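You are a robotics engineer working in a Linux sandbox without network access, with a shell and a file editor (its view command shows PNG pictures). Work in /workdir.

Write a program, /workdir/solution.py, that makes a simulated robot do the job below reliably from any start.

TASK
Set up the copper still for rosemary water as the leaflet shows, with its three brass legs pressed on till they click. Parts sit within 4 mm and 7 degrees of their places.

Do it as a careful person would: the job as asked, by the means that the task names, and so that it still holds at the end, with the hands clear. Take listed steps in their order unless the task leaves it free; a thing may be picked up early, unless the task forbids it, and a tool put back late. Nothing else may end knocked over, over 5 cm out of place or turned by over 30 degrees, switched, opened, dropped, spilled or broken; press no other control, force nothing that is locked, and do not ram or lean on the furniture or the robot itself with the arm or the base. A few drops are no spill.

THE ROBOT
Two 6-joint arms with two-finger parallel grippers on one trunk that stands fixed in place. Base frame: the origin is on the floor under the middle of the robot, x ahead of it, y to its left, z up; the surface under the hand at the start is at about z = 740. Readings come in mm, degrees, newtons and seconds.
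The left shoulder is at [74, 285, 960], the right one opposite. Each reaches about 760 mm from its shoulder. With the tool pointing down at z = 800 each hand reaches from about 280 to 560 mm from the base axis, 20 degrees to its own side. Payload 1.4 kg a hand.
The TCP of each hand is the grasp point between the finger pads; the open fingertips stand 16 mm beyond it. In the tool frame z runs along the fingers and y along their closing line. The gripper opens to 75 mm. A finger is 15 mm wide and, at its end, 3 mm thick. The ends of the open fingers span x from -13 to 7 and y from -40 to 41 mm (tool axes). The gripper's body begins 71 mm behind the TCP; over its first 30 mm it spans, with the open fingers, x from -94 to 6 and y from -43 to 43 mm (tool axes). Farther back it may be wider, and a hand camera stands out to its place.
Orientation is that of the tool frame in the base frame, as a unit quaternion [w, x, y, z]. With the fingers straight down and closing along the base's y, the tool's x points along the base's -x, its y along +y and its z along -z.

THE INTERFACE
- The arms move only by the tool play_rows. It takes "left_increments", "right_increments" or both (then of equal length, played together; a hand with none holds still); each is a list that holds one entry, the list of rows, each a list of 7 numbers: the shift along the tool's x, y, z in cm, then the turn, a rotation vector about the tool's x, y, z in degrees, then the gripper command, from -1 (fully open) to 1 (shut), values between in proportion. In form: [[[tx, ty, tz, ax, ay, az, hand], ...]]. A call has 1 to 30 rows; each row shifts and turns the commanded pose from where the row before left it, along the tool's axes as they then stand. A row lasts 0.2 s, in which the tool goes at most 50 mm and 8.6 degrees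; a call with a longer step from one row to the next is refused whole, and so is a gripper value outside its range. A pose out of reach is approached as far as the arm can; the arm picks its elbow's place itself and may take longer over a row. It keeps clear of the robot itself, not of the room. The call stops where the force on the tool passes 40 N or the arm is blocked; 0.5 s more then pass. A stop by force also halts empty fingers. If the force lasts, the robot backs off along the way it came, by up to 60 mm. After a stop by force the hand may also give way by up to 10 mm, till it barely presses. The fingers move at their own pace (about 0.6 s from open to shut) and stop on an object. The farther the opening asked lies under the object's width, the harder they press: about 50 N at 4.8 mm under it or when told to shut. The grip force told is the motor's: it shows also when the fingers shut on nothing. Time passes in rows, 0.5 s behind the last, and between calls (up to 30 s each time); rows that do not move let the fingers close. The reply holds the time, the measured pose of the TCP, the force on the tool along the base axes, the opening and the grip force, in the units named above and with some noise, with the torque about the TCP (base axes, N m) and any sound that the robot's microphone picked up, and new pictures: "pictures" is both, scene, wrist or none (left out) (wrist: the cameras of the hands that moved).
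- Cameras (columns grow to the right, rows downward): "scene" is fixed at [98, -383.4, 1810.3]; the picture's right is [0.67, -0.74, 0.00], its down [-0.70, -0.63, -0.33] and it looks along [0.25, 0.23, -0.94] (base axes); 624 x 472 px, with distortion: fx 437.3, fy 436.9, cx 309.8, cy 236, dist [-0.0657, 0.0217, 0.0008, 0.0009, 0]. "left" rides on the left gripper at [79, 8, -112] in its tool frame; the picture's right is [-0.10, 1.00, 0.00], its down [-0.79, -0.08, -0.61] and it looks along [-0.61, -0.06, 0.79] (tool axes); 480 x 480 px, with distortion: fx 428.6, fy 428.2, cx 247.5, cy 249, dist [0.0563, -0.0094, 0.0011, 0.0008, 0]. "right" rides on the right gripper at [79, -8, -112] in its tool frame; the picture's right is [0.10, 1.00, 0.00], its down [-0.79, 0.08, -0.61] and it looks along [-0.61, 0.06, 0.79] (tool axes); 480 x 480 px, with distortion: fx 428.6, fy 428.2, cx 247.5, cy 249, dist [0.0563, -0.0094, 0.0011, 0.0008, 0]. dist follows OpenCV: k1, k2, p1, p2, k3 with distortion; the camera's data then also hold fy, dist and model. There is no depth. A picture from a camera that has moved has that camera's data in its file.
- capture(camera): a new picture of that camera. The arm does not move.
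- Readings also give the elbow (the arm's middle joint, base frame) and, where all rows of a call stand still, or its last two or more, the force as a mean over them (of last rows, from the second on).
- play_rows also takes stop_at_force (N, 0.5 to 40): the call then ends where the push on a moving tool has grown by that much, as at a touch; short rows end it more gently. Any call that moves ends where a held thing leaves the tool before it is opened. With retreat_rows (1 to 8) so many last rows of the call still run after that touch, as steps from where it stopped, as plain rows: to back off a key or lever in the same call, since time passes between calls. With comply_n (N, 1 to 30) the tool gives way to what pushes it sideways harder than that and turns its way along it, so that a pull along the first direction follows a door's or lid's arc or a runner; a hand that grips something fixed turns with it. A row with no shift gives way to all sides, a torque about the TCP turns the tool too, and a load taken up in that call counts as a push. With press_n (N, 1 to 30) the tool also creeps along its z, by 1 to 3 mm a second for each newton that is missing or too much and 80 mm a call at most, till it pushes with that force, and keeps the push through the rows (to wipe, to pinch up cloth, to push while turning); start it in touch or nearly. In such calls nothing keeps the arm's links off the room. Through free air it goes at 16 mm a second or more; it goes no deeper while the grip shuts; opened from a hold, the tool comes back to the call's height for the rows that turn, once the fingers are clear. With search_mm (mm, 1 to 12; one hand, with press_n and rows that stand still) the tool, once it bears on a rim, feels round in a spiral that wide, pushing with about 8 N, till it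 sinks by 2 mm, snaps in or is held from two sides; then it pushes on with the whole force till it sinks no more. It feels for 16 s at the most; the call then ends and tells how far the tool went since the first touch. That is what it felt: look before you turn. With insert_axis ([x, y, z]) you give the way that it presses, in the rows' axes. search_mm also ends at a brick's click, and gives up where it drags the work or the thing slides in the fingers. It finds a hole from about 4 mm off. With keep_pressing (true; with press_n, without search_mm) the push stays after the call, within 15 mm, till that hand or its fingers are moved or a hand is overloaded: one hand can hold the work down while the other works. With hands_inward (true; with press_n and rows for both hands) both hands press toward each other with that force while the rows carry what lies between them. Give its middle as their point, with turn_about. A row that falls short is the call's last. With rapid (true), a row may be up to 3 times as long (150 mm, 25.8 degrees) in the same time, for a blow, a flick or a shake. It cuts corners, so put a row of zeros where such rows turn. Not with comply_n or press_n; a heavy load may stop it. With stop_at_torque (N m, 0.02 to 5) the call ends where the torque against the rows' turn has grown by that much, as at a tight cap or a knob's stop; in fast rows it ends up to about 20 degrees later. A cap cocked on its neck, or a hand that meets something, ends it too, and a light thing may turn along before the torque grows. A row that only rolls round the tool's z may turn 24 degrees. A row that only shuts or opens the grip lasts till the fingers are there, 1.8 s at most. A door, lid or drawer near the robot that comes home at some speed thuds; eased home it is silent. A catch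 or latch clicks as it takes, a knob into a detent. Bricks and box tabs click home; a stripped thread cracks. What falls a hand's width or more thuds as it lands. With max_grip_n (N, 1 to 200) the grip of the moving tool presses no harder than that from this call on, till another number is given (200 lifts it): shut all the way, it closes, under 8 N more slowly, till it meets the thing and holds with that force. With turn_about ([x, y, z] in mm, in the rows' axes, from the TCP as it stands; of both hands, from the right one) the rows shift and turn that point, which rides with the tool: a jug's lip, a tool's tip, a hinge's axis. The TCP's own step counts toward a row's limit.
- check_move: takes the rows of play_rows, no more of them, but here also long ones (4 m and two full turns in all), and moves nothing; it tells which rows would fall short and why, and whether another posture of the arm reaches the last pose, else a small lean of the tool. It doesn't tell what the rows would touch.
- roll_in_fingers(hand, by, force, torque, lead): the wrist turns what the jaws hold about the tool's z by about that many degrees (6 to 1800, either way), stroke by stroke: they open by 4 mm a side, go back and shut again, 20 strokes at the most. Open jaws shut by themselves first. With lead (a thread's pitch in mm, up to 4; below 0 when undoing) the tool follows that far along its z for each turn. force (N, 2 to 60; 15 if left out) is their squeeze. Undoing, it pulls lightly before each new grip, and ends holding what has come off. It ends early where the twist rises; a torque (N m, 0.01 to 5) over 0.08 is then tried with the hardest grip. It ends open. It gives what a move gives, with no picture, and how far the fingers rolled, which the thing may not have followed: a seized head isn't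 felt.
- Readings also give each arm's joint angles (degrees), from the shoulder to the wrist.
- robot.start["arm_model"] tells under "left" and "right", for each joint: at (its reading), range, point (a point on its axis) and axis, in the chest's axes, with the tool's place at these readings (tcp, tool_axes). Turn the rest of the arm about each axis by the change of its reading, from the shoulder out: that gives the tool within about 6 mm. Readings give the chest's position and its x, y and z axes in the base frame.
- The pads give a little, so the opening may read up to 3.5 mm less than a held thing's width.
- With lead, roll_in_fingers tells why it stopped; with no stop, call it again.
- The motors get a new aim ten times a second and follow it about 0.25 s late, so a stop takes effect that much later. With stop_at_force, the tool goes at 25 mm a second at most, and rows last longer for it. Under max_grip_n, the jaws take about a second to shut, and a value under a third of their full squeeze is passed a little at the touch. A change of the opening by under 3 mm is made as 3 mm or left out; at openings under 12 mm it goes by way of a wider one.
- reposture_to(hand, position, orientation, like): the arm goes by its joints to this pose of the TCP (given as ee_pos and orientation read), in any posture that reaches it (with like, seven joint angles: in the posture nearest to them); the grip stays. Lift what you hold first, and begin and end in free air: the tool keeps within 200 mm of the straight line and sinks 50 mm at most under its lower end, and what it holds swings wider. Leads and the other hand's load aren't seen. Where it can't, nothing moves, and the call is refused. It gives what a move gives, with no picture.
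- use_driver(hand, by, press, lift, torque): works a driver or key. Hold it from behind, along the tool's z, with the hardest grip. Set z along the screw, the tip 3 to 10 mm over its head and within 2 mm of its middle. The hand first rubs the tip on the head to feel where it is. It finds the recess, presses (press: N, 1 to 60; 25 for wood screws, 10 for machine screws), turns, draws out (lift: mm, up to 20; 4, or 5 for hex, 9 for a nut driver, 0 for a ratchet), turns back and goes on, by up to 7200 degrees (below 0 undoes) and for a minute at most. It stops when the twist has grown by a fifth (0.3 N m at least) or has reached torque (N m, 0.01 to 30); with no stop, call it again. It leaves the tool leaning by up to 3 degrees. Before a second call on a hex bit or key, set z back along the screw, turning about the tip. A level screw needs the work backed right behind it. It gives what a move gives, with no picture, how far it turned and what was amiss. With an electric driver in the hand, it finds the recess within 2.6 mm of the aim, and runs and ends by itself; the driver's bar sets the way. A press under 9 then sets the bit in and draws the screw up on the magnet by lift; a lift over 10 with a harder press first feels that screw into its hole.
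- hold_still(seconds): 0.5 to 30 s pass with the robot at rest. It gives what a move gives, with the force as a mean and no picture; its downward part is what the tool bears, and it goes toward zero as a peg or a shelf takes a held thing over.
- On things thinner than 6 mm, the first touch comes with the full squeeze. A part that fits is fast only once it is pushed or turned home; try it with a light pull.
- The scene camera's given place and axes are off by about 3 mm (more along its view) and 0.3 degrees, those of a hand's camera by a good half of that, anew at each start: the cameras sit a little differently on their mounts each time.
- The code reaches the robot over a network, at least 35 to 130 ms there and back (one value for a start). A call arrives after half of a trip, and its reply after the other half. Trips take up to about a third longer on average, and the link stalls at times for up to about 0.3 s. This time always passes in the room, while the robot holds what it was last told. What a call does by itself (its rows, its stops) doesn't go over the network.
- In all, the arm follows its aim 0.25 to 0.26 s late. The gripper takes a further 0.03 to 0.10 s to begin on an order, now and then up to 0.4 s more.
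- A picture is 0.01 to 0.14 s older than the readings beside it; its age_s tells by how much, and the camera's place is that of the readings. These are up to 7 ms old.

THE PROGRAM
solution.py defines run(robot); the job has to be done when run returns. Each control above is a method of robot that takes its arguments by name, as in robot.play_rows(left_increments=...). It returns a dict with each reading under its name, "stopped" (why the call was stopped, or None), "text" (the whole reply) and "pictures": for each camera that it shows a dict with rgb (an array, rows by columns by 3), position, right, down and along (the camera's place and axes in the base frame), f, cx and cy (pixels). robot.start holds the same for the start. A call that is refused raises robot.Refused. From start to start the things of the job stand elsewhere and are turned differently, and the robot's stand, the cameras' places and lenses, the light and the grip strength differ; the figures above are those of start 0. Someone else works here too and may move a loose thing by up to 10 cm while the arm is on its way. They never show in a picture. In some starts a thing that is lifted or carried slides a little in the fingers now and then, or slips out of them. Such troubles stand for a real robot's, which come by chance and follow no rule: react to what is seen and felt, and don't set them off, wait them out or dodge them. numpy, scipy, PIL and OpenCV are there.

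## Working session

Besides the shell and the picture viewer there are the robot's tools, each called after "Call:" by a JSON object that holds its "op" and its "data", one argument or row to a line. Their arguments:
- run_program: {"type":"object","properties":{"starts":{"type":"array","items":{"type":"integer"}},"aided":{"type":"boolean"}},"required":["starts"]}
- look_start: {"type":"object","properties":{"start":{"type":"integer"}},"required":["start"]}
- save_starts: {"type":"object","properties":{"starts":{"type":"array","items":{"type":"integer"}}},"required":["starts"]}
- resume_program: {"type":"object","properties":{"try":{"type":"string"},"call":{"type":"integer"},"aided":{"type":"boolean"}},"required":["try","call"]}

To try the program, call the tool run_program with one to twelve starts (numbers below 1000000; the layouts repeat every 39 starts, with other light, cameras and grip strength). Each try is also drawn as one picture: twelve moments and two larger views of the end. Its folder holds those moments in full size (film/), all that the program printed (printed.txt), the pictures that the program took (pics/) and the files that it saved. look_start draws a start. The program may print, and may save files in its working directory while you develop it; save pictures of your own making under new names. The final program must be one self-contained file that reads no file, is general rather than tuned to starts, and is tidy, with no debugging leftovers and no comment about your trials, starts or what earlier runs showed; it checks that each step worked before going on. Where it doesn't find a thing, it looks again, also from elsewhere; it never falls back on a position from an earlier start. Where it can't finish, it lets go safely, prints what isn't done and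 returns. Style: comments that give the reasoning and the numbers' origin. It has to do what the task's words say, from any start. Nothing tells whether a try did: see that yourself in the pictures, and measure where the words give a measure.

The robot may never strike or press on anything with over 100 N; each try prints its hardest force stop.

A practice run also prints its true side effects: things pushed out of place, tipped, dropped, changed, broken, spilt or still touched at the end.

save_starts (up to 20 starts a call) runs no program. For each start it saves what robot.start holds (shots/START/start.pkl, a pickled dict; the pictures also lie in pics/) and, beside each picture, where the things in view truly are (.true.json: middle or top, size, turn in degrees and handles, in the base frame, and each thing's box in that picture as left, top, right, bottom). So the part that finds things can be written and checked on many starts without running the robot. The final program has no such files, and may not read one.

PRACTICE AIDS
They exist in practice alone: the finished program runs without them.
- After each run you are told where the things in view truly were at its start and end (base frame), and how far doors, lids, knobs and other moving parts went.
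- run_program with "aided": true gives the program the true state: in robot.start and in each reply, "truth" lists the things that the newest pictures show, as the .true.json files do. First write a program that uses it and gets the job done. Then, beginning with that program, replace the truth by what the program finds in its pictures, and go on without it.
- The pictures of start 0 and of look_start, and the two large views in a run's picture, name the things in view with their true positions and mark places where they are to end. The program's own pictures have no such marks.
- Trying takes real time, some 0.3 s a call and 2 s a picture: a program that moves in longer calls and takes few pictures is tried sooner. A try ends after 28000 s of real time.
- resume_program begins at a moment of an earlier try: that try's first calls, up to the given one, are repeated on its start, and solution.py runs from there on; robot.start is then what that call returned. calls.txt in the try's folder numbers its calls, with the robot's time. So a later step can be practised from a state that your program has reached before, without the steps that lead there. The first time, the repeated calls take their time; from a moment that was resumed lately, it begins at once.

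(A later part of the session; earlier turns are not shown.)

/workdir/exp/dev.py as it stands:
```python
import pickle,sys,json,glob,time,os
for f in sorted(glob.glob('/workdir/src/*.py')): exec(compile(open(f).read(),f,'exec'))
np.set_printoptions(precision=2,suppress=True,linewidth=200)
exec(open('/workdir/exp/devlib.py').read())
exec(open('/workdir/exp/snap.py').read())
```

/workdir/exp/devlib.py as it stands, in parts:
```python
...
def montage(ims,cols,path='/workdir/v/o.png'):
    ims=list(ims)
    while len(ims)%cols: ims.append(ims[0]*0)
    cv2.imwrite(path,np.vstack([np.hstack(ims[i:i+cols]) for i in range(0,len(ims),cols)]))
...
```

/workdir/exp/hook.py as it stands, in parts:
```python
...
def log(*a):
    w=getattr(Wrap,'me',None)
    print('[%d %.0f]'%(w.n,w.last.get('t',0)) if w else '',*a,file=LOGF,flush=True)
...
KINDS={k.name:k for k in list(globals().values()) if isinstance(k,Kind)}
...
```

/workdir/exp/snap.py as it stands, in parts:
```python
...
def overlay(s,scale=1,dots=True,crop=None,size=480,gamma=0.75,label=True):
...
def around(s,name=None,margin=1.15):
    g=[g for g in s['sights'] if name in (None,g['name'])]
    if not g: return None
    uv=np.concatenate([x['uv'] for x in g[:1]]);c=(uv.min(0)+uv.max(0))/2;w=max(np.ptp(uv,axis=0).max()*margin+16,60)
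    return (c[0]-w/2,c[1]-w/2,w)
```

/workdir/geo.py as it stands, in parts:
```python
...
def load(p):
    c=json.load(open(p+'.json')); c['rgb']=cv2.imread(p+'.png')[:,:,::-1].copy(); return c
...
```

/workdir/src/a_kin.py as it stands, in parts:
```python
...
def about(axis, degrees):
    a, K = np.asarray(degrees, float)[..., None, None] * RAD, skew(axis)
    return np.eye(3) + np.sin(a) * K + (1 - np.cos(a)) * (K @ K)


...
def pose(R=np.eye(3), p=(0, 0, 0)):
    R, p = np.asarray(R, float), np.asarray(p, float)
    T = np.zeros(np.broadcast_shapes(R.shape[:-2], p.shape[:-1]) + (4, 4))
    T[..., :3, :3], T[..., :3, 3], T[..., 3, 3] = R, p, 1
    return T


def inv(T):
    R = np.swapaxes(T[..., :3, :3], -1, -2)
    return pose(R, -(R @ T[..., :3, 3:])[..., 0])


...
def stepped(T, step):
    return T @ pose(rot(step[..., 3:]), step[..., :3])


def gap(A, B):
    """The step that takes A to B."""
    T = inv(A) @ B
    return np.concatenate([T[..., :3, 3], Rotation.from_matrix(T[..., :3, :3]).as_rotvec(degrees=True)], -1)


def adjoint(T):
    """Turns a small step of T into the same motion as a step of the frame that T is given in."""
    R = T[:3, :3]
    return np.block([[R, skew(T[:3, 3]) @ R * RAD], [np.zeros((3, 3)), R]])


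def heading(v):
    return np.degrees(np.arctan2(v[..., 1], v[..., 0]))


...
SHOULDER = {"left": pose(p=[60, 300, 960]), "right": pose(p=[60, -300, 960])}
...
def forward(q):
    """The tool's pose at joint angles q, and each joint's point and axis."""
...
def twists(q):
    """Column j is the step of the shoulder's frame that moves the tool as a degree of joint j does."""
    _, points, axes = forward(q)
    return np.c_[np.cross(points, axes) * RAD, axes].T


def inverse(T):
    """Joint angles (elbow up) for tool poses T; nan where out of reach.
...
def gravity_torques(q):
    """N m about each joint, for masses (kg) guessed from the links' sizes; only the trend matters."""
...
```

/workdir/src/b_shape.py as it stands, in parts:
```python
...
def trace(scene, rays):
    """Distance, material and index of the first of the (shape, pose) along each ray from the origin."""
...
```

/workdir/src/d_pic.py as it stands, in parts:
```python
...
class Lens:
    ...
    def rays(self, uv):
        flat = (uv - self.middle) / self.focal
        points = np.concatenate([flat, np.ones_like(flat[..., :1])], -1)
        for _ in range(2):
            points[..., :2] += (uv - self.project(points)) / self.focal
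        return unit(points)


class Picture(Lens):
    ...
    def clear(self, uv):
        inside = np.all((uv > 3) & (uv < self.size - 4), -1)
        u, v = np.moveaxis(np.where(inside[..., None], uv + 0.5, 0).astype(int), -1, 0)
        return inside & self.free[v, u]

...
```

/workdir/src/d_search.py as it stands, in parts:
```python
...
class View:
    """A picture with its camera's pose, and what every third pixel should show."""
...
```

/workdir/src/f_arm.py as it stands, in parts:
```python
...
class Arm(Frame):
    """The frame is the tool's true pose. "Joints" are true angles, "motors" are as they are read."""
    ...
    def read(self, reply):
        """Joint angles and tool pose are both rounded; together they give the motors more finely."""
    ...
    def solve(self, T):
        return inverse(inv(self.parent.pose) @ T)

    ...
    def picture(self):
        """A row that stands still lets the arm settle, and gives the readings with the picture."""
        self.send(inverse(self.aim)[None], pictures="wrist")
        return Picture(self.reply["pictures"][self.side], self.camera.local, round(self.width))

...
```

View /workdir/runs/014_start15/film.png

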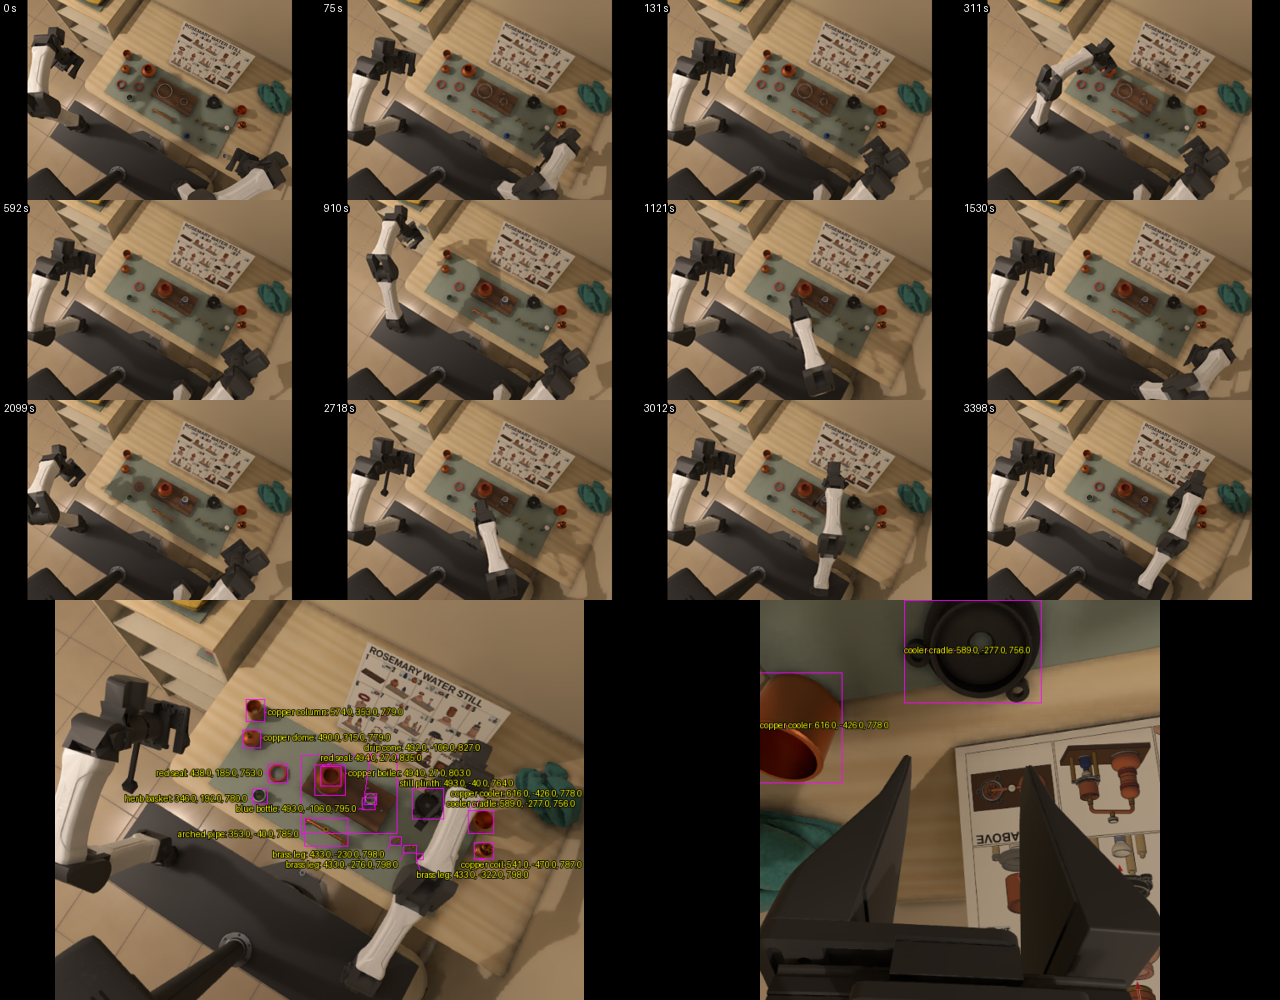

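```bash
cd /workdir && cat > exp/t1.py <<'E'
exec(open('/workdir/exp/dev.py').read())
L=load('014_start15');S=L['snaps']
for s in S[:16]:
    print(s['n'],s['side'],[ (gap(SHOULDER[k],a[3])).round(1) for k,a in zip(('left','right'),s['arms'])],[(g['name'],round(g['q'],2)) for g in s['sights']], s['things'][0][1][:3,3].round() if s['things'] else '')
ims=[]
for s in S:
    if s['n'] in (259,265,268,271,274,281,292,296,233,239,246,254):
        name='drip cone' if s['n']>255 else 'seal'
        ims.append(overlay(s,crop=around(s,name,1.5),size=320))
        p=picture(s)
        g=[g for g in s['sights'] if g['name']==name][0]
        _,m,i=trace([(KINDS[name].shape,g['pose'])],p.rays(View.UV))
        c=p.colour[1::3,1::3].reshape(-1,3)[(i==0)&p.clear(View.UV)]
        print(s['n'],name,np.percentile(c,[15,50,85],axis=0).T.round(3).tolist())
montage(ims,4)
E
OMP_NUM_THREADS=1 python exp/t1.py
```

```text
6 left [array([0., 0., 0., 0., 0., 0.]), array([0., 0., 0., 0., 0., 0.])] [('plinth', np.float64(0.17)), ('plinth', np.float64(0.74))] 
9 left [array([-6.7,  8.3, -1. , -0.1, -0.6,  1.2]), array([0., 0., 0., 0., 0., 0.])] [('plinth', np.float64(0.78))] [506.   7. 747.]
12 left [array([-7.7,  6.6,  0.4,  0.7, -1.1,  1.6]), array([0., 0., 0., 0., 0., 0.])] [('plinth', np.float64(0.72))] [504.   6. 747.]
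14 left [array([-8.1,  6.1,  0.4,  0.2, -1.6,  1.6]), array([0., 0., 0., 0., 0., 0.])] [('plinth', np.float64(0.72))] [506.   5. 747.]
16 left [array([-9.5,  4. , -1.1,  0.1, -1.9,  1.7]), array([0., 0., 0., 0., 0., 0.])] [('plinth', np.float64(0.77))] [509.   7. 747.]
18 left [array([-10.1,   2.5,  -2.1,   0.2,  -1.4,   1.9]), array([0., 0., 0., 0., 0., 0.])] [('plinth', np.float64(0.75))] [508.   5. 747.]
20 left [array([-12.6,   0.5,  -1.8,   0.2,  -1.3,   2. ]), array([0., 0., 0., 0., 0., 0.])] [('plinth', np.float64(0.77))] [508.   5. 747.]
24 right [array([-12.4,   0.7,  -1.4,   0.2,  -1.2,   2. ]), array([0., 0., 0., 0., 0., 0.])] [('plinth', np.float64(0.77))] [498.  -4. 747.]
27 right [array([-18.3,  -2.4,  -0.4,   0.3,  -1.2,   1.7]), array([19.8,  3.2,  4.8,  0.4,  0.7,  1.2])] [('plinth', np.float64(0.79))] [495.  -5. 747.]
29 right [array([-20.6,  -3.2,  -0.3,   0.3,  -1.2,   1.7]), array([23.6,  3.1,  3. ,  0.1,  0.2,  1.1])] [('plinth', np.float64(0.76))] [494.  -5. 747.]
31 right [array([-21.2,  -2.2,  -0.2,   0.3,  -1.2,   1.6]), array([26.3,  1. ,  2. ,  0.1, -0.4,  1.3])] [('plinth', np.float64(0.74))] [494.  -5. 747.]
33 right [array([-20.8,  -1.5,  -0.1,   0.3,  -1.2,   1.6]), array([27. ,  0.3,  0.5,  0.3, -1.3,  1.3])] [('plinth', np.float64(0.74))] [494.  -6. 747.]
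35 right [array([-20.2,  -1.3,  -0. ,   0.3,  -1.2,   1.5]), array([27.5, -0.4, -0.2,  0.2, -1.2,  1.4])] [('plinth', np.float64(0.74))] [494.  -6. 747.]
38 right [array([-20. ,  -1.4,   0. ,   0.3,  -1.2,   1.5]), array([27.2, -0.3, -0.4,  0.2, -1.2,  1.4])] [] [494.  -6. 747.]
40 right [array([-20. ,  -1.4,   0. ,   0.3,  -1.2,   1.5]), array([27.2, -0.3, -0.4,  0.2, -1.2,  1.4])] [] [494.  -6. 747.]
43 left [array([-20. ,  -1.4,   0. ,   0.3,  -1.2,   1.5]), array([27.2, -0.3, -0.4,  0.2, -1.2,  1.4])] [] [494.  -6. 747.]
233 seal [[0.026, 0.471, 0.644], [0.803, 0.932, 0.963], [0.097, 0.155, 0.227]]
239 seal [[-0.092, -0.006, 0.43], [0.642, 0.925, 0.995], [0.069, 0.252, 0.342]]
246 seal [[-0.664, 0.009, 0.491], [0.624, 0.929, 0.998], [0.021, 0.199, 0.341]]
254 seal [[0.415, 0.657, 0.806], [0.752, 0.94, 0.968], [0.098, 0.136, 0.234]]
259 drip cone [[0.564, 1.155, 1.471], [-0.014, -0.006, 0.005], [-0.097, -0.059, -0.017]]
265 drip cone [[0.727, 1.178, 1.448], [-0.017, -0.009, 0.004], [-0.101, -0.077, -0.021]]
268 drip cone [[0.482, 1.097, 1.445], [-0.017, -0.009, 0.004], [-0.105, -0.071, -0.022]]
271 drip cone [[-0.117, 0.111, 1.113], [-0.014, -0.0, 0.015], [0.032, 0.078, 0.112]]
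274 drip cone [[0.321, 0.936, 1.218], [-0.009, 0.008, 0.031], [-0.029, 0.035, 0.08]]
281 drip cone [[-0.019, 0.876, 1.031], [-0.008, 0.015, 0.04], [0.021, 0.054, 0.08]]
292 drip cone [[-0.22, -0.024, 0.945], [-0.016, -0.001, 0.018], [0.015, 0.077, 0.113]]
296 drip cone [[-0.009, 0.248, 0.993], [-0.012, 0.001, 0.016], [-0.004, 0.046, 0.084]]
```

View /workdir/v/o.png

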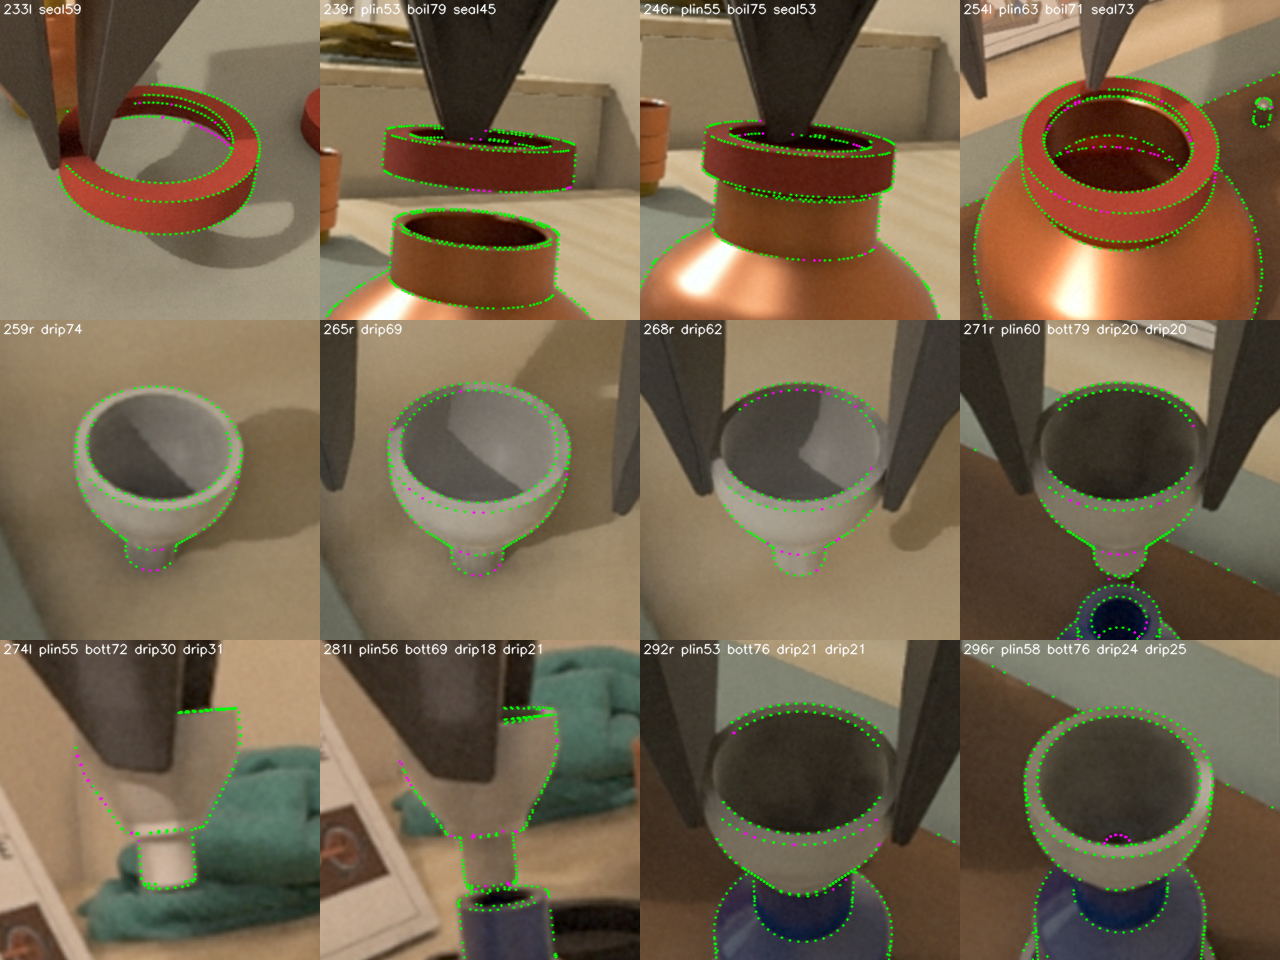

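```bash
cd /workdir && cat > exp/t1.py <<'E'
exec(open('/workdir/exp/dev.py').read())
for run in sorted(glob.glob('/workdir/runs/013_*'))+['/workdir/runs/014_start15']:
    L=pickle.load(open(run+'/log.pkl','rb'));S=[s for s in L['snaps'] if s['n']<135]
    s=S[-1];T=[t for t in s['things'] if t[0]=='plinth'][0][1]
    u=[t for t in L['truth'] if t['name']=='still plinth'][0]
    yaw=(u['turn']-heading(T[:3,0])+90)%180-90 if 'turn' in u else None
    if yaw is None: print(u);break
    G=pose(about(Z,yaw),np.r_[u['centre'][:2],0])@pose(p=-np.r_[T[:2,3],0])
    print(run[-8:],round(yaw,1),[gap(SHOULDER[k],G@a[3]).round(1) for k,a in zip(('left','right'),s['arms'])])
E
OMP_NUM_THREADS=1 python exp/t1.py; ls runs/013_start9 runs/014_start15; python - <<'E'
import pickle
r=pickle.load(open('/workdir/shots/15/start.pkl','rb'))
for k in r:
    if k not in('pictures','text'): print(k,r[k])
E
```

```text
{'name': 'still plinth', 'centre': [443.0, -90.0, 764.0], 'size': [270.0, 130.0, 32.0], 'yaw': -90.0, 'tilt': 0, 'foot_top_z': [748.0, 780.0]}
runs/013_start9:
calls.txt
film
film.png
log.pkl
log.txt
pics
printed.txt
solution.py

runs/014_start15:
calls.txt
film
film.png
log.pkl
log.txt
pics
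printed.txt
solution.py
stopped None
t 0.0
left_ee_pos [261.7, 462.6, 1023.9]
left_orientation [-0.001, -0.002, 1.0, 0.008]
left_force [-0.2, -0.5, 0.4]
left_moment [0.0, 0.0, 0.02]
left_gripper_width 75.0
left_finger_force 0.0
left_joint angles [-33.0, 5.3, 0.0, 89.0, 85.3, 90.8, -32.8]
left_elbow [97.2, 323.9, 1222.9]
right_ee_pos [263.2, -464.0, 1016.8]
right_orientation [-0.004, 0.002, 1.0, -0.004]
right_force [-0.4, -0.5, -0.2]
right_moment [-0.01, 0.0, 0.0]
right_gripper_width 75.0
right_finger_force 0.0
right_joint angles [-33.2, 6.0, 0.0, 90.0, 84.1, 90.7, -33.0]
right_elbow [100.0, -325.9, 1222.9]
chest position [0.1, -0.1, 959.9]
chest axes [[1.0, 0.0, 0.0], [0.0, 1.0, 0.0], [0.0, 0.0, 1.0]]
arm_model {'left': {'at': [-33.03, 5.3, 0.0, 89.03, 85.3, 90.84, -32.8], 'range': [[-148.0, 173.0], [-88.0, 118.0], [0.0, 0.0], [2.0, 175.0], [-88.0, 88.0], [2.0, 178.0], [-118.0, 118.0]], 'point': [[60.0, 300.0, -40.9], [76.8, 310.9, 0.0], [76.8, 310.9, 0.0], [97.2, 324.2, 262.9], [305.8, 459.8, 304.2], [339.3, 481.6, 230.5], [306.1, 460.6, 194.9]], 'axis': [[0.0, 0.0, -1.0], [-0.5451, 0.8384, 0.0], [0.0, 0.0, 0.0], [-0.5451, 0.8384, 0.0], [-0.5451, 0.8384, 0.0], [0.8384, 0.5451, 0.0065], [0.0025, -0.0158, 0.9999]], 'slides': [False, False, False, False, False, False, False], 'tcp': [261.8, 462.5, 64.0], 'tool_axes': [[-1.0, -0.0041, 0.0025], [-0.0041, 0.9999, 0.0158], [-0.0025, 0.0158, -0.9999]]}, 'right': {'at': [-33.19, 5.96, 0.0, 90.03, 84.14, 90.74, -32.97], 'range': [[-148.0, 173.0], [-88.0, 118.0], [0.0, 0.0], [2.0, 175.0], [-88.0, 88.0], [2.0, 178.0], [-118.0, 118.0]], 'point': [[60.0, -300.0, -40.9], [76.8, -310.9, 0.0], [76.8, -310.9, 0.0], [99.7, -325.9, 262.6], [308.8, -462.8, 296.7], [341.7, -484.3, 222.6], [308.3, -463.0, 187.4]], 'axis': [[0.0, 0.0, 1.0], [0.5475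, 0.8368, 0.0], [0.0, 0.0, 0.0], [0.5475, 0.8368, 0.0], [0.5475, 0.8368, 0.0], [-0.8368, 0.5475, 0.0022], [-0.0089, -0.0095, -0.9999]], 'slides': [False, False, False, False, False, False, False], 'tcp': [263.2, -464.1, 56.8], 'tool_axes': [[-1.0, 0.004, 0.0089], [0.0039, 0.9999, -0.0096], [-0.0089, -0.0095, -0.9999]]}}
```

```bash
cd /workdir && sed -i "s/u\['turn'\]/u['yaw']/; s/'turn' in u/'yaw' in u/" exp/t1.py && OMP_NUM_THREADS=1 python exp/t1.py
```

```text
3_start1 0.3 [array([-8. , -0.6,  0.4,  0.2, -0.7,  0.3]), array([13.1, -5.3, -0.9,  0. , -0.6,  0.2])]
_start12 -0.3 [array([24.4,  2.7, -2.9, -0.1, -0.7,  0. ]), array([ 1.7, -1.5,  0.8,  0.1, -1.1, -0. ])]
_start14 0.2 [array([-18.8,  -0.6,  -3.4,   0.1,  -0.9,   0.5]), array([-2.6, -2.5, -0.7, -0.2, -1. , -0. ])]
_start23 0.1 [array([ 6.3, -0.6, -0.9,  0.1, -1.4,  0.2]), array([16.5, -1.5, -1.2, -0.3, -0.6,  0.1])]
_start27 0.1 [array([-4.3, -0.4,  0.9, -0.1, -0.6,  0. ]), array([ 3.1, -1.4, -1.8, -0.1, -0.5,  0.1])]
3_start3 0.1 [array([-0.2, -1.4,  0.9, -0. , -1.5, -0.1]), array([ 5.4, -2.7,  0.8,  0.3, -1. ,  0.3])]
_start30 -0.2 [array([ 7. ,  3.5, -0.8,  0.2, -0.3, -0.1]), array([-8.2,  1.4, -0.1, -0.4, -0.4, -0.4])]
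_start35 -0.3 [array([15.2,  2.1, -0.7, -0.1, -1. , -0.6]), array([-2.1,  2.7, -3.1, -0.3, -1.7, -0.6])]
_start36 -0.0 [array([-0.4, -2.1,  1.2,  0.1, -0.7, -0.2]), array([-4.8,  1. ,  0.2,  0. , -0.9,  0.1])]
_start38 -0.0 [array([ 0.1, -1.2,  1.6,  0. , -1. , -0.3]), array([-0.4,  2.3, -0.8, -0. , -0.6, -0. ])]
3_start7 0.1 [array([10.4, -1. , -3.1,  0.2, -0.9, -0.1]), array([19.1, -5.9, -0.6,  0. , -0.5,  0.1])]
3_start9 -0.4 [array([-13.8,  -0.1,   0.5,  -0. ,  -0.7,  -0.3]), array([-19. ,  28.6,  -2. ,   5.2,   2.9,  -0.5])]
_start15 -4.7 [array([ 3.2,  0.2, -0.2,  0.1, -1. , -3.1]), array([ 5.2, -1.3, -1. , -0. , -1.3, -3.3])]
```

```bash
cd /workdir && cat > exp/t1.py <<'E'
exec(open('/workdir/exp/dev.py').read())
from scipy.optimize import least_squares
for run in sorted(glob.glob('/workdir/runs/013_*'))+['/workdir/runs/014_start15']:
    L=pickle.load(open(run+'/log.pkl','rb'));R={r['n']:r['r'] for r in L['replies']}
    u=[t for t in L['truth'] if t['name']=='still plinth'][0]
    out=[]
    for side in('left','right'):
        D=[]
        for s in L['snaps']:
            if s['side']!=side or s['n']>135: continue
            for g in s['sights']:
                if g['name']=='plinth' and g.get('taken') and g['q']>0.62 and len(g['uv'])>250:
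                    q=np.delete(np.array(R[s['n']][side+'_joint angles'],float),2)
                    q=q*[-1,1,1,1,-1,-1]+[0,0,0,0,180,0] if side=='left' else q
                    D.append((q,g['pose'],s['mount'],s['cam']))
        if len(D)<4: continue
        P=pose(about(Z,u['yaw']),np.r_[u['centre'][:2],748])
        if abs(gap(P,D[-1][3]@D[-1][1])[5])>90: P=P@pose(about(Z,180))
        Q=np.array([d[0] for d in D]);M=np.array([d[1] for d in D]);mount=D[0][2];tq=gravity_torques(Q)
        def f(x):
            T=stepped(SHOULDER[side],x[:6])@forward(Q+x[6:12]+tq*(Arm.ERRORS[1]+x[18:24]))[0]@stepped(mount,x[12:18])@M
            return np.r_[(gap(P[None],T)/[.7,.7,.7,.15,.15,.15]).ravel(),x/np.r_[100,100,100,1.5,1.5,.01,[4]*6,1.5,1.5,1.5,.2,.2,.2,Arm.SPREADS[1]]]
        r=least_squares(f,np.zeros(24));sd=np.sqrt(np.diag(np.linalg.inv(r.jac.T@r.jac)))
        print(run[-8:],side[0],len(D),'chi %.0f'%(2*r.cost),r.x[:5].round(1),'sd',sd[:3].round(1),'q',r.x[6:12].round(1))
E
OMP_NUM_THREADS=1 python exp/t1.py
```

```text
_start15 l 11 chi 52 [ 3.3 -1.9 -3.9  0.1 -1.1] sd [0.9 0.9 2.5] q [-0.1 -0.5 -0.5  0.7 -0.2  2. ]
_start15 r 9 chi 44 [ 6.7 -2.6  3.7 -0.2 -1.2] sd [1.  0.9 3.1] q [-0.5  1.   0.5  0.7 -2.3 -1.7]
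```

```bash
cd /workdir && python - <<'E'
import pickle
L=pickle.load(open('/workdir/runs/013_start12/log.pkl','rb'))
for s in L['snaps'][:5]: print(s['n'],s['side'],[(g['name'],round(float(g['q']),2),len(g['uv']),g.get('taken')) for g in s['sights']])
E
grep -n "def run" -A32 runs/013_start12/solution.py | cut -c1-200; grep -n "SHOULDER\[side\], " runs/013_start12/solution.py
```

```text
8 right []
10 right []
13 left []
15 left []
18 left [('plinth', 0.84, 527, None)]
1258:def run(robot):
1259-    robot=Wrap(robot)
1260-    try:
1261-        C=Planner(robot)
1262-        for a in C.arms: a.grip(0,15);C.park(a)
1263-        TAG[0]='first'
1264-        for a in C.arms[::-1]:
1265-            for t in ((430,0),(560,0)):
1266-                if overlook(C,a,t): a.picture()
1267-            C.park(a)
1268-        pl=[t for t in robot.truth if t['name']=='still plinth'][0];c=pl['centre']
1269-        P=C.add(PLINTH,pose(about(Z,pl['yaw']),[c[0],c[1],c[2]-16]),[.5,.5,.3 if pl['tilt']==0 else 3]+[.1 if pl['tilt']==0 else 3]*2+[.4])
1270-        TAG[0]='calib';calibrate(C,P)
1271-        TAG[0]='raster'
1272-        for a,ys in ((C.arms[1],(0,-240,-480)),(C.arms[0],(480,240))):
1273-            C.park(C.other(a))
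1274-            for i,y in enumerate(ys):
1275-                for x in (270,440,610)[::1 if i%2==0 else -1]:
1276-                    if overlook(C,a,(x,y)): C.look(a,P);log(x,y,a.joints.round(0),a.camera.pose[:3,3].round(0))
1277-        C.park(a);robot.capture(camera='scene')
1278-    finally: dump()
813:        super().__init__(belief, Frame(belief, None, SHOULDER[side], [8, 8, 5, 1.5, 1.5, 1.5]), None,
```

```bash
cd /workdir && sed -i "s/and g.get('taken') and g\['q'\]>0.62/and g['q']>0.68/" exp/t1.py && OMP_NUM_THREADS=1 python exp/t1.py
```

```text
3_start1 l 6 chi 30 [-7.6  0.2 -0.3  0.3 -0.9] sd [2.  1.7 4.1] q [ 0.   0.1 -0.6 -1.9  0.4 -0.1]
3_start1 r 9 chi 41 [15.5 -4.5  3.3 -0.1 -0.2] sd [0.9 0.8 2.8] q [ 0.1 -0.8  1.2  1.5 -0.7  4.3]
_start12 l 7 chi 31 [25.8  2.6 -5.8 -0.  -0.7] sd [1.2 1.  2.6] q [ 0.5 -0.3 -0.5  5.7  1.7 -2. ]
_start12 r 10 chi 53 [ 2.2 -1.3  0.1  0.2 -1.2] sd [0.8 0.8 2.3] q [ 0.4  0.3  0.3 -0.6  1.   2.7]
_start14 l 6 chi 47 [-20.3   0.7   2.6  -0.1  -0.4] sd [3.2 2.4 4.7] q [ 1.   0.9 -2.1 -3.2  1.1 -0.6]
_start14 r 11 chi 62 [-1.3 -2.5 -0.1 -0.1 -0.9] sd [0.9 0.8 2.5] q [-0.2 -0.4  0.2 -1.  -1.7 -0.3]
_start23 l 7 chi 28 [ 7.1 -0.1  2.7  0.2 -1.4] sd [1.3 1.  3.2] q [ 0.1  0.4  1.3 -0.3  1.   2.6]
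_start23 r 8 chi 50 [19.  -1.8 -4.9 -0.3 -0.6] sd [0.9 1.1 2.6] q [ 0.3 -1.  -0.1  3.7 -0.8 -0.8]
_start27 l 7 chi 40 [-4.  -0.5 -0.4 -0.  -0.5] sd [1.3 1.  3.3] q [-0.1 -0.1 -0.4 -0.9 -0.6 -0.4]
_start27 r 10 chi 73 [ 5.9 -1.1 -5.  -0.1 -0.5] sd [1.  0.8 2.5] q [ 0.3 -1.6 -0.4  1.   0.4  2.7]
3_start3 l 6 chi 45 [ 0.2 -0.2  3.4  0.  -1.6] sd [1.9 1.4 3.8] q [-0.5  1.8 -0.5 -0.4 -1.   2.7]
3_start3 r 10 chi 49 [ 6.1 -3.2  1.8  0.2 -1. ] sd [0.8 0.8 2.1] q [0.7 0.8 0.3 0.2 1.  3.3]
_start30 l 7 chi 45 [ 5.6  2.3 -0.9  0.3 -0.2] sd [1.8 1.4 2.8] q [ 0.4  0.  -1.2  1.7  0.5 -2.6]
_start30 r 11 chi 77 [-6.2  2.1 -0.6 -0.4 -0.3] sd [1.  0.9 2.2] q [-0.7 -0.9 -0.  -1.8 -1.6  1.4]
_start35 l 7 chi 33 [15.5  0.3 -3.1 -0.1 -0.8] sd [1.1 1.1 3.7] q [-1.  -0.2 -0.1  2.6 -2.3 -1. ]
_start35 r 7 chi 44 [ 0.3  2.9 -5.3 -0.3 -1.6] sd [1.1 1.  2.7] q [-0.9 -0.4 -0.3  0.4 -2.3 -1.7]
_start36 l 6 chi 27 [-0.4 -1.3  1.6  0.2 -0.5] sd [1.5 1.9 3.7] q [-0.7 -0.1 -0.4 -0.4 -1.8  1.6]
_start36 r 10 chi 38 [-3.9  0.8 -3.7  0.1 -0.9] sd [0.8 0.8 2.3] q [ 0.4  0.  -1.2 -0.6  1.  -0.5]
_start38 l 7 chi 30 [ 0.8 -0.2  3.7  0.1 -1.5] sd [1.5 1.  2.4] q [-0.7  0.4  0.4 -1.6 -1.1  1.5]
_start38 r 11 chi 61 [ 0.7  1.7 -2.4 -0.  -0.5] sd [0.8 0.8 2.6] q [ 0.2 -0.5 -0.1 -0.3  1.   1.2]
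3_start7 l 6 chi 28 [11.3 -2.  -5.6  0.3 -0.7] sd [2.3 1.9 4.4] q [-0.3 -0.1 -0.8  3.  -2.2 -2.7]
3_start7 r 10 chi 61 [20.7 -7.1 -0.8 -0.3 -0.3] sd [1.1 0.9 2.7] q [ 0.4 -0.2 -0.   4.1 -1.4  1.5]
3_start9 l 8 chi 43 [-16.3   0.    4.   -0.1  -0.2] sd [1.5 1.1 2.2] q [ 0.1 -0.2 -1.2 -3.6 -0.4  1.2]
_start15 l 11 chi 52 [ 3.3 -1.9 -3.9  0.1 -1.1] sd [0.9 0.9 2.5] q [-0.1 -0.5 -0.5  0.7 -0.2  2. ]
_start15 r 8 chi 39 [ 6.6 -2.3  2.3 -0.2 -1.3] sd [1.1 1.  3.5] q [-0.6  0.8  0.2  0.9 -2.4 -1.8]
```

```bash
cd /workdir && python - <<'E'
import pickle,numpy as np
np.set_printoptions(precision=2,suppress=True,linewidth=200)
L=pickle.load(open('/workdir/runs/014_start15/log.pkl','rb'))
for r in L['replies']:
    if 140<=r['n']<=171:
        a=r['args'];k=[k for k in a if 'incr' in k]
        if k and k[0][0]=='l':
            rows=np.array(a[k[0]][0]);x=r['r']
            print(r['n'],len(rows),(rows[:,:3].sum(0)*10).round(1),rows[:,3:6].sum(0).round(1),x['left_ee_pos'],np.delete(x['left_joint angles'],2),x['left_force'],x['left_gripper_width'])
print(L['replies'][166]['r']['text'])
E
```

```text
140 1 [0. 0. 0.] [-0.  0. -0.] [551.4, 183.2, 820.2] [12.8 50.2 69.2 41.  86.9 -5.1] [-4.6, 0.7, 0.6] 66.0
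141 2 [0. 0. 0.] [0. 0. 0.] [551.5, 182.8, 820.4] [12.8 50.2 69.2 41.  86.9 -5. ] [-3.5, 0.2, 0.0] 49.3
142 9 [-16.1  -2.3 -45.6] [ 0.4 -0.9  0.2] [545.6, 183.9, 843.9] [12.8 48.6 66.2 46.8 86.8 -5. ] [-0.4, -0.1, -2.7] 49.3
143 1 [ 0. -0.  0.] [ 0. -0.  0.] [545.7, 183.9, 844.0] [12.8 48.6 66.2 46.8 86.8 -5. ] [-0.6, -0.7, -3.6] 49.3
144 4 [  3.3   0.4 -48. ] [0.5 0.6 0. ] [530.6, 191.0, 888.5] [12.3 43.1 65.7 53.6 86.6 -5.2] [6.1, -1.5, -2.8] 49.3
145 9 [ -14.3 -170.3   54.6] [ 4.5 -0.1 13.4] [487.1, 26.5, 863.1] [32.  48.4 62.5 49.4 88.  -0.6] [-6.0, 4.0, -3.2] 49.3
146 1 [ 0. -0.  0.] [ 0.  0. -0.] [487.1, 26.4, 863.3] [32.  48.4 62.5 49.4 88.  -0.6] [-4.5, 2.6, -1.8] 49.3
153 3 [ -8.9  -0.4 -23.3] [ 0.4 -1.8  0.2] [487.1, 26.6, 868.5] [32.  48.1 61.8 50.3 87.9 -0.6] [-0.8, 0.9, -4.5] 49.3
154 3 [11.2 -1.2 12. ] [ 0.   2.1 -2.3] [485.2, 26.2, 867.5] [32.  48.1 61.9 50.6 87.9  1.1] [0.1, 0.4, -1.1] 49.3
155 4 [1.7 2.5 0.5] [0.  0.4 3.2] [484.7, 29.0, 867.2] [32.  48.1 61.9 51.  88.  -1. ] [6.9, -3.8, -1.9] 49.3
156 3 [-0.8  0.3  6.6] [-0.1  0.2 -0.6] [486.7, 27.7, 867.2] [32.  48.2 61.9 50.4 88.1 -1. ] [-1.3, 1.7, -1.6] 49.3
157 6 [13.5  0.4 20.6] [-0.1  0.9  0. ] [484.7, 29.3, 849.3] [31.9 48.9 64.6 47.6 88.1 -1. ] [1.4, -0.7, 2.1] 49.3
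158 1 [0. 0. 0.] [-0.  0. -0.] [484.7, 29.3, 849.3] [31.9 48.9 64.6 47.6 88.1 -1. ] [1.2, -0.1, 1.8] 49.3
160 5 [-23.9  -0.6 -39.9] [-0.  -3.5  0.1] [488.5, 27.5, 869.0] [31.9 48.2 61.6 50.4 88.  -1. ] [-1.8, 1.2, -3.9] 49.3
161 7 [20.1  1.5 42. ] [ 0.1  3.5 -0.1] [489.6, 26.1, 847.3] [32.  50.4 62.3 48.2 88.1 -1. ] [1.5, -0.9, -0.5] 49.3
162 1 [0. 0. 0.] [ 0.  0. -0.] [489.5, 26.2, 847.1] [32.  50.4 62.3 48.2 88.1 -1. ] [0.7, 0.0, -0.4] 49.3
164 6 [-19.6  -1.6 -42.4] [-0.1 -3.6  0.2] [488.1, 26.8, 867.1] [32.  48.2 62.  49.9 88.1 -1. ] [1.2, 0.2, -3.3] 49.3
165 10 [23.1  1.  52.7] [ 0.1  3.5 -0. ] [491.7, 25.8, 842.7] [31.9 51.2 62.  47.7 88.1 -1. ] [2.1, -1.9, 6.8] 49.3
166 4 [1.1 1.1 0.7] [-0.  -0.  -0.2] [491.2, 25.7, 842.3] [31.9 50.9 62.6 47.3 88.1 -0.9] [-6.2, 3.1, 2.8] 49.3
167 1 [-0. -0. -0.] [ 0. -0. -0.] [491.5, 26.1, 842.5] [31.9 50.9 62.6 47.3 88.  -1. ] [-2.0, 1.0, 2.0] 49.3
169 2 [ 0. -0. -0.] [-0.  0.  0.] [491.4, 25.8, 842.4] [31.9 50.9 62.6 47.2 88.  -1. ] [-1.3, 1.0, 1.6] 66.3
170 13 [-14.9   2.5 -74.4] [-0.1 -2.5  0.1] [484.1, 35.0, 893.2] [31.4 44.6 62.5 52.4 88.  -1.1] [-0.3, 0.3, -1.0] 66.3
171 1 [0. 0. 0.] [-0.  0. -0.] [484.2, 35.0, 893.3] [31.4 44.6 62.5 52.4 88.  -1.1] [-0.3, -0.9, -2.0] 66.3
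t: 362.5
left_ee_pos: [491.5, 26.1, 842.5]
left_orientation: [0.156, 0.281, 0.945, -0.06]
left_force: [-2.0, 1.0, 2.0]
left_mean force: [-4.17, 1.89, 2.99]
left_moment: [0.01, 0.04, -0.05]
left_gripper_width: 49.3
left_finger_force: 39.7
left_joint angles: [31.9, 50.9, 0.0, 62.6, 47.3, 88.0, -1.0]
left_elbow: [250.8, 181.0, 1126.1]
right_ee_pos: [427.2, -47.7, 831.4]
right_orientation: [0.408, -0.392, 0.802, 0.19]
right_force: [-3.0, -1.5, 0.2]
right_mean force: [-1.85, -1.05, 0.94]
right_moment: [0.05, 0.02, 0.01]
right_gripper_width: 75.0
right_finger_force: 0.1
right_joint angles: [29.5, 22.7, 0.0, 130.6, -24.9, 72.8, -14.3]
right_elbow: [166.2, -240.1, 1204.0]
left joints allow a turn about the tool's z of: [120.0, -120.0]
chest position: [-0.0, -0.1, 959.9]
chest axes: [[1.0, 0.0, 0.0001], [0.0, 1.0, 0.0], [-0.0001, 0.0, 1.0]]
```

```bash
cd /workdir && cat > exp/aims.py <<'E'
exec(open('/workdir/exp/dev.py').read())
def motors(r,side):
    q=np.delete(np.array(r[side+'_joint angles'],float),2)
    q=q*[-1,1,1,1,-1,-1]+[0,0,0,0,180,0] if side=='left' else q
    T=inv(SHOULDER[side])@reading2(r,side);J=adjoint(inv(T))@twists(q)
    return q+np.linalg.solve(J.T@J+2*np.eye(6),J.T@gap(forward(q)[0],T))
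def reading2(r,h): return pose(Rotation.from_quat(r[h+'_orientation'],scalar_first=True).as_matrix(),r[h+'_ee_pos'])
def aims(L,side):
    "yields n, aims (rows of joints), motors before, motors after, reply, args"
    aim=None;m=None
    for r in L['replies']:
        a=r['args']
        if r['name']=='reposture_to' and a['hand']==side:
            aim=inv(SHOULDER[side])@pose(Rotation.from_quat(a['orientation'],scalar_first=True).as_matrix(),a['position']);m=motors(r['r'],side)
        elif side+'_increments' in a:
            Q=[]
            for row in a[side+'_increments'][0]:
                aim=stepped(aim,np.array(row[:6])*[10,10,10,1,1,1]);Q.append(inverse(aim))
            m2=motors(r['r'],side)
            yield r['n'],np.array(Q),m,m2,r['r'],a
            m=m2
if __name__=='__main__':
    L=pickle.load(open('/workdir/runs/'+sys.argv[1]+'/log.pkl','rb'))
    for n,Q,m,m2,r,a in aims(L,sys.argv[2]):
        if int(sys.argv[3])<=n<=int(sys.argv[4]) and (len(Q)>1): print(n,len(Q),'moved',(m2-m).round(1),'lag',(Q[-1]-m2).round(2),'last',(Q[-1]-Q[-2]).round(1)[1:4],r[sys.argv[2]+'_gripper_width'])
E
OMP_NUM_THREADS=1 python exp/aims.py 014_start15 left 129 171
```

```text
130 8 moved [-26.9  -4.7  16.9 -17.3 -10.3 -49.8] lag [-0.26 -1.37  0.84 -0.76 -0.74 -0.44] last [-0.3  1.  -1. ] 75.0
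132 2 moved [ 0.  -0.   0.  -0.  -0.  -0.2] lag [-0.21 -1.33  0.82 -0.76 -0.72 -0.21] last [0. 0. 0.] 66.0
133 3 moved [-0.1  2.6 -1.4 -6.9  1.6 -7. ] lag [ 0.05  0.86 -0.53 -0.36  0.58 -0.2 ] last [ 0.8 -0.4 -1.8] 66.0
135 5 moved [ 0.1  2.5 -0.1 -2.4  0.3  0.2] lag [-0.09  1.29 -0.8  -0.09  0.41  0.31] last [ 0.6 -0.1 -0.4] 66.0
136 8 moved [-0.3  3.8 -0.5 -2.3 -0.4 -0.1] lag [-0.2   1.37 -1.31 -0.25 -0.49 -0.45] last [ 0.5 -0.2 -0.3] 66.0
138 6 moved [ 0.5 -2.9 -0.7  3.4  0.3  0.1] lag [ 0.33 -1.23 -1.02  0.67  0.38  0.35] last [-0.5 -0.2  0.6] 66.0
139 8 moved [ 0.   3.8 -1.3 -2.3 -0.3 -0.2] lag [ 0.04  1.05 -0.79 -0.83 -0.5  -0.29] last [ 0.5 -0.2 -0.3] 66.0
141 2 moved [-0.  -0.  -0.  -0.   0.  -0.1] lag [ 0.07  0.84 -0.63 -0.79 -0.5  -0.17] last [0. 0. 0.] 49.3
142 9 moved [ 0.  -1.5 -2.9  5.8  0.1 -0. ] lag [ 0.04 -1.56 -1.69  0.45 -0.13  0.01] last [-0.2 -0.5  0.6] 49.3
144 4 moved [ 0.5 -5.5 -0.6  6.7  0.2  0.2] lag [ 0.15 -1.85 -1.11  0.27  0.31  0.44] last [-1.  -0.1  1.1] 49.3
145 9 moved [-19.7   5.3  -3.1  -4.1  -1.4  -4.6] lag [-0.14  0.78 -1.81 -0.32 -0.6  -0.35] last [ 0.2 -0.2 -0.2] 49.3
153 3 moved [ 0.  -0.3 -0.7  0.9  0.1  0. ] lag [-0.   -1.61 -1.67  0.18 -0.13 -0.03] last [-2.6 -0.3  0.3] 49.3
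154 3 moved [ 0.   0.1  0.1  0.2  0.  -1.7] lag [ 0.03 -0.5  -0.69 -0.21 -0.11 -0.52] last [ 0. -0.  0.] 49.3
155 4 moved [ 0.  -0.   0.   0.4 -0.1  2.1] lag [ 0.   -0.41 -0.65 -0.4   0.    0.6 ] last [ 0. -0.  0.] 49.3
156 3 moved [-0.   0.1 -0.  -0.6 -0.1  0. ] lag [ 0.07  0.89 -1.76  0.09  0.02 -0.01] last [ 0.1 -0.2  0.1] 49.3
157 6 moved [ 0.   0.7  2.7 -2.8  0.   0. ] lag [-0.01  0.78 -0.22 -1.04 -0.11 -0.01] last [ 0.1  0.3 -0.5] 49.3
160 5 moved [ 0.1 -0.7 -3.   2.8  0.   0. ] lag [-0.03 -1.59 -1.45  0.   -0.12 -0.04] last [-0.1 -0.6  0.7] 49.3
161 7 moved [-0.1  2.3  0.7 -2.2 -0.1 -0. ] lag [ 0.12  0.96 -0.89 -0.42 -0.    0.02] last [ 0.1  0.3 -0.4] 49.3
164 6 moved [-0.  -2.3 -0.3  1.7 -0.   0. ] lag [ 0.06 -1.66 -1.82  0.46 -0.08 -0.06] last [-0.1 -0.6  0.7] 49.3
165 10 moved [ 0.1  3.   0.  -2.2  0.  -0.1] lag [-0.1   0.99  0.47 -1.82 -0.09  0.04] last [ 0.1  0.3 -0.5] 49.3
166 4 moved [-0.  -0.3  0.6 -0.5 -0.  -0.1] lag [ 0.07  1.29  0.05 -1.57 -0.07  0.07] last [ 0.1  1.9 -1.1] 49.3
169 2 moved [-0.  -0.   0.  -0.1  0.1  0. ] lag [ 0.02  1.31  0.01 -1.5  -0.2  -0.05] last [0. 0. 0.] 66.3
170 13 moved [ 0.4 -6.3 -0.1  5.2 -0.   0.1] lag [ 0.1  -0.98 -1.16  0.76 -0.06  0.36] last [-0.4 -0.1  0.5] 66.3
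```

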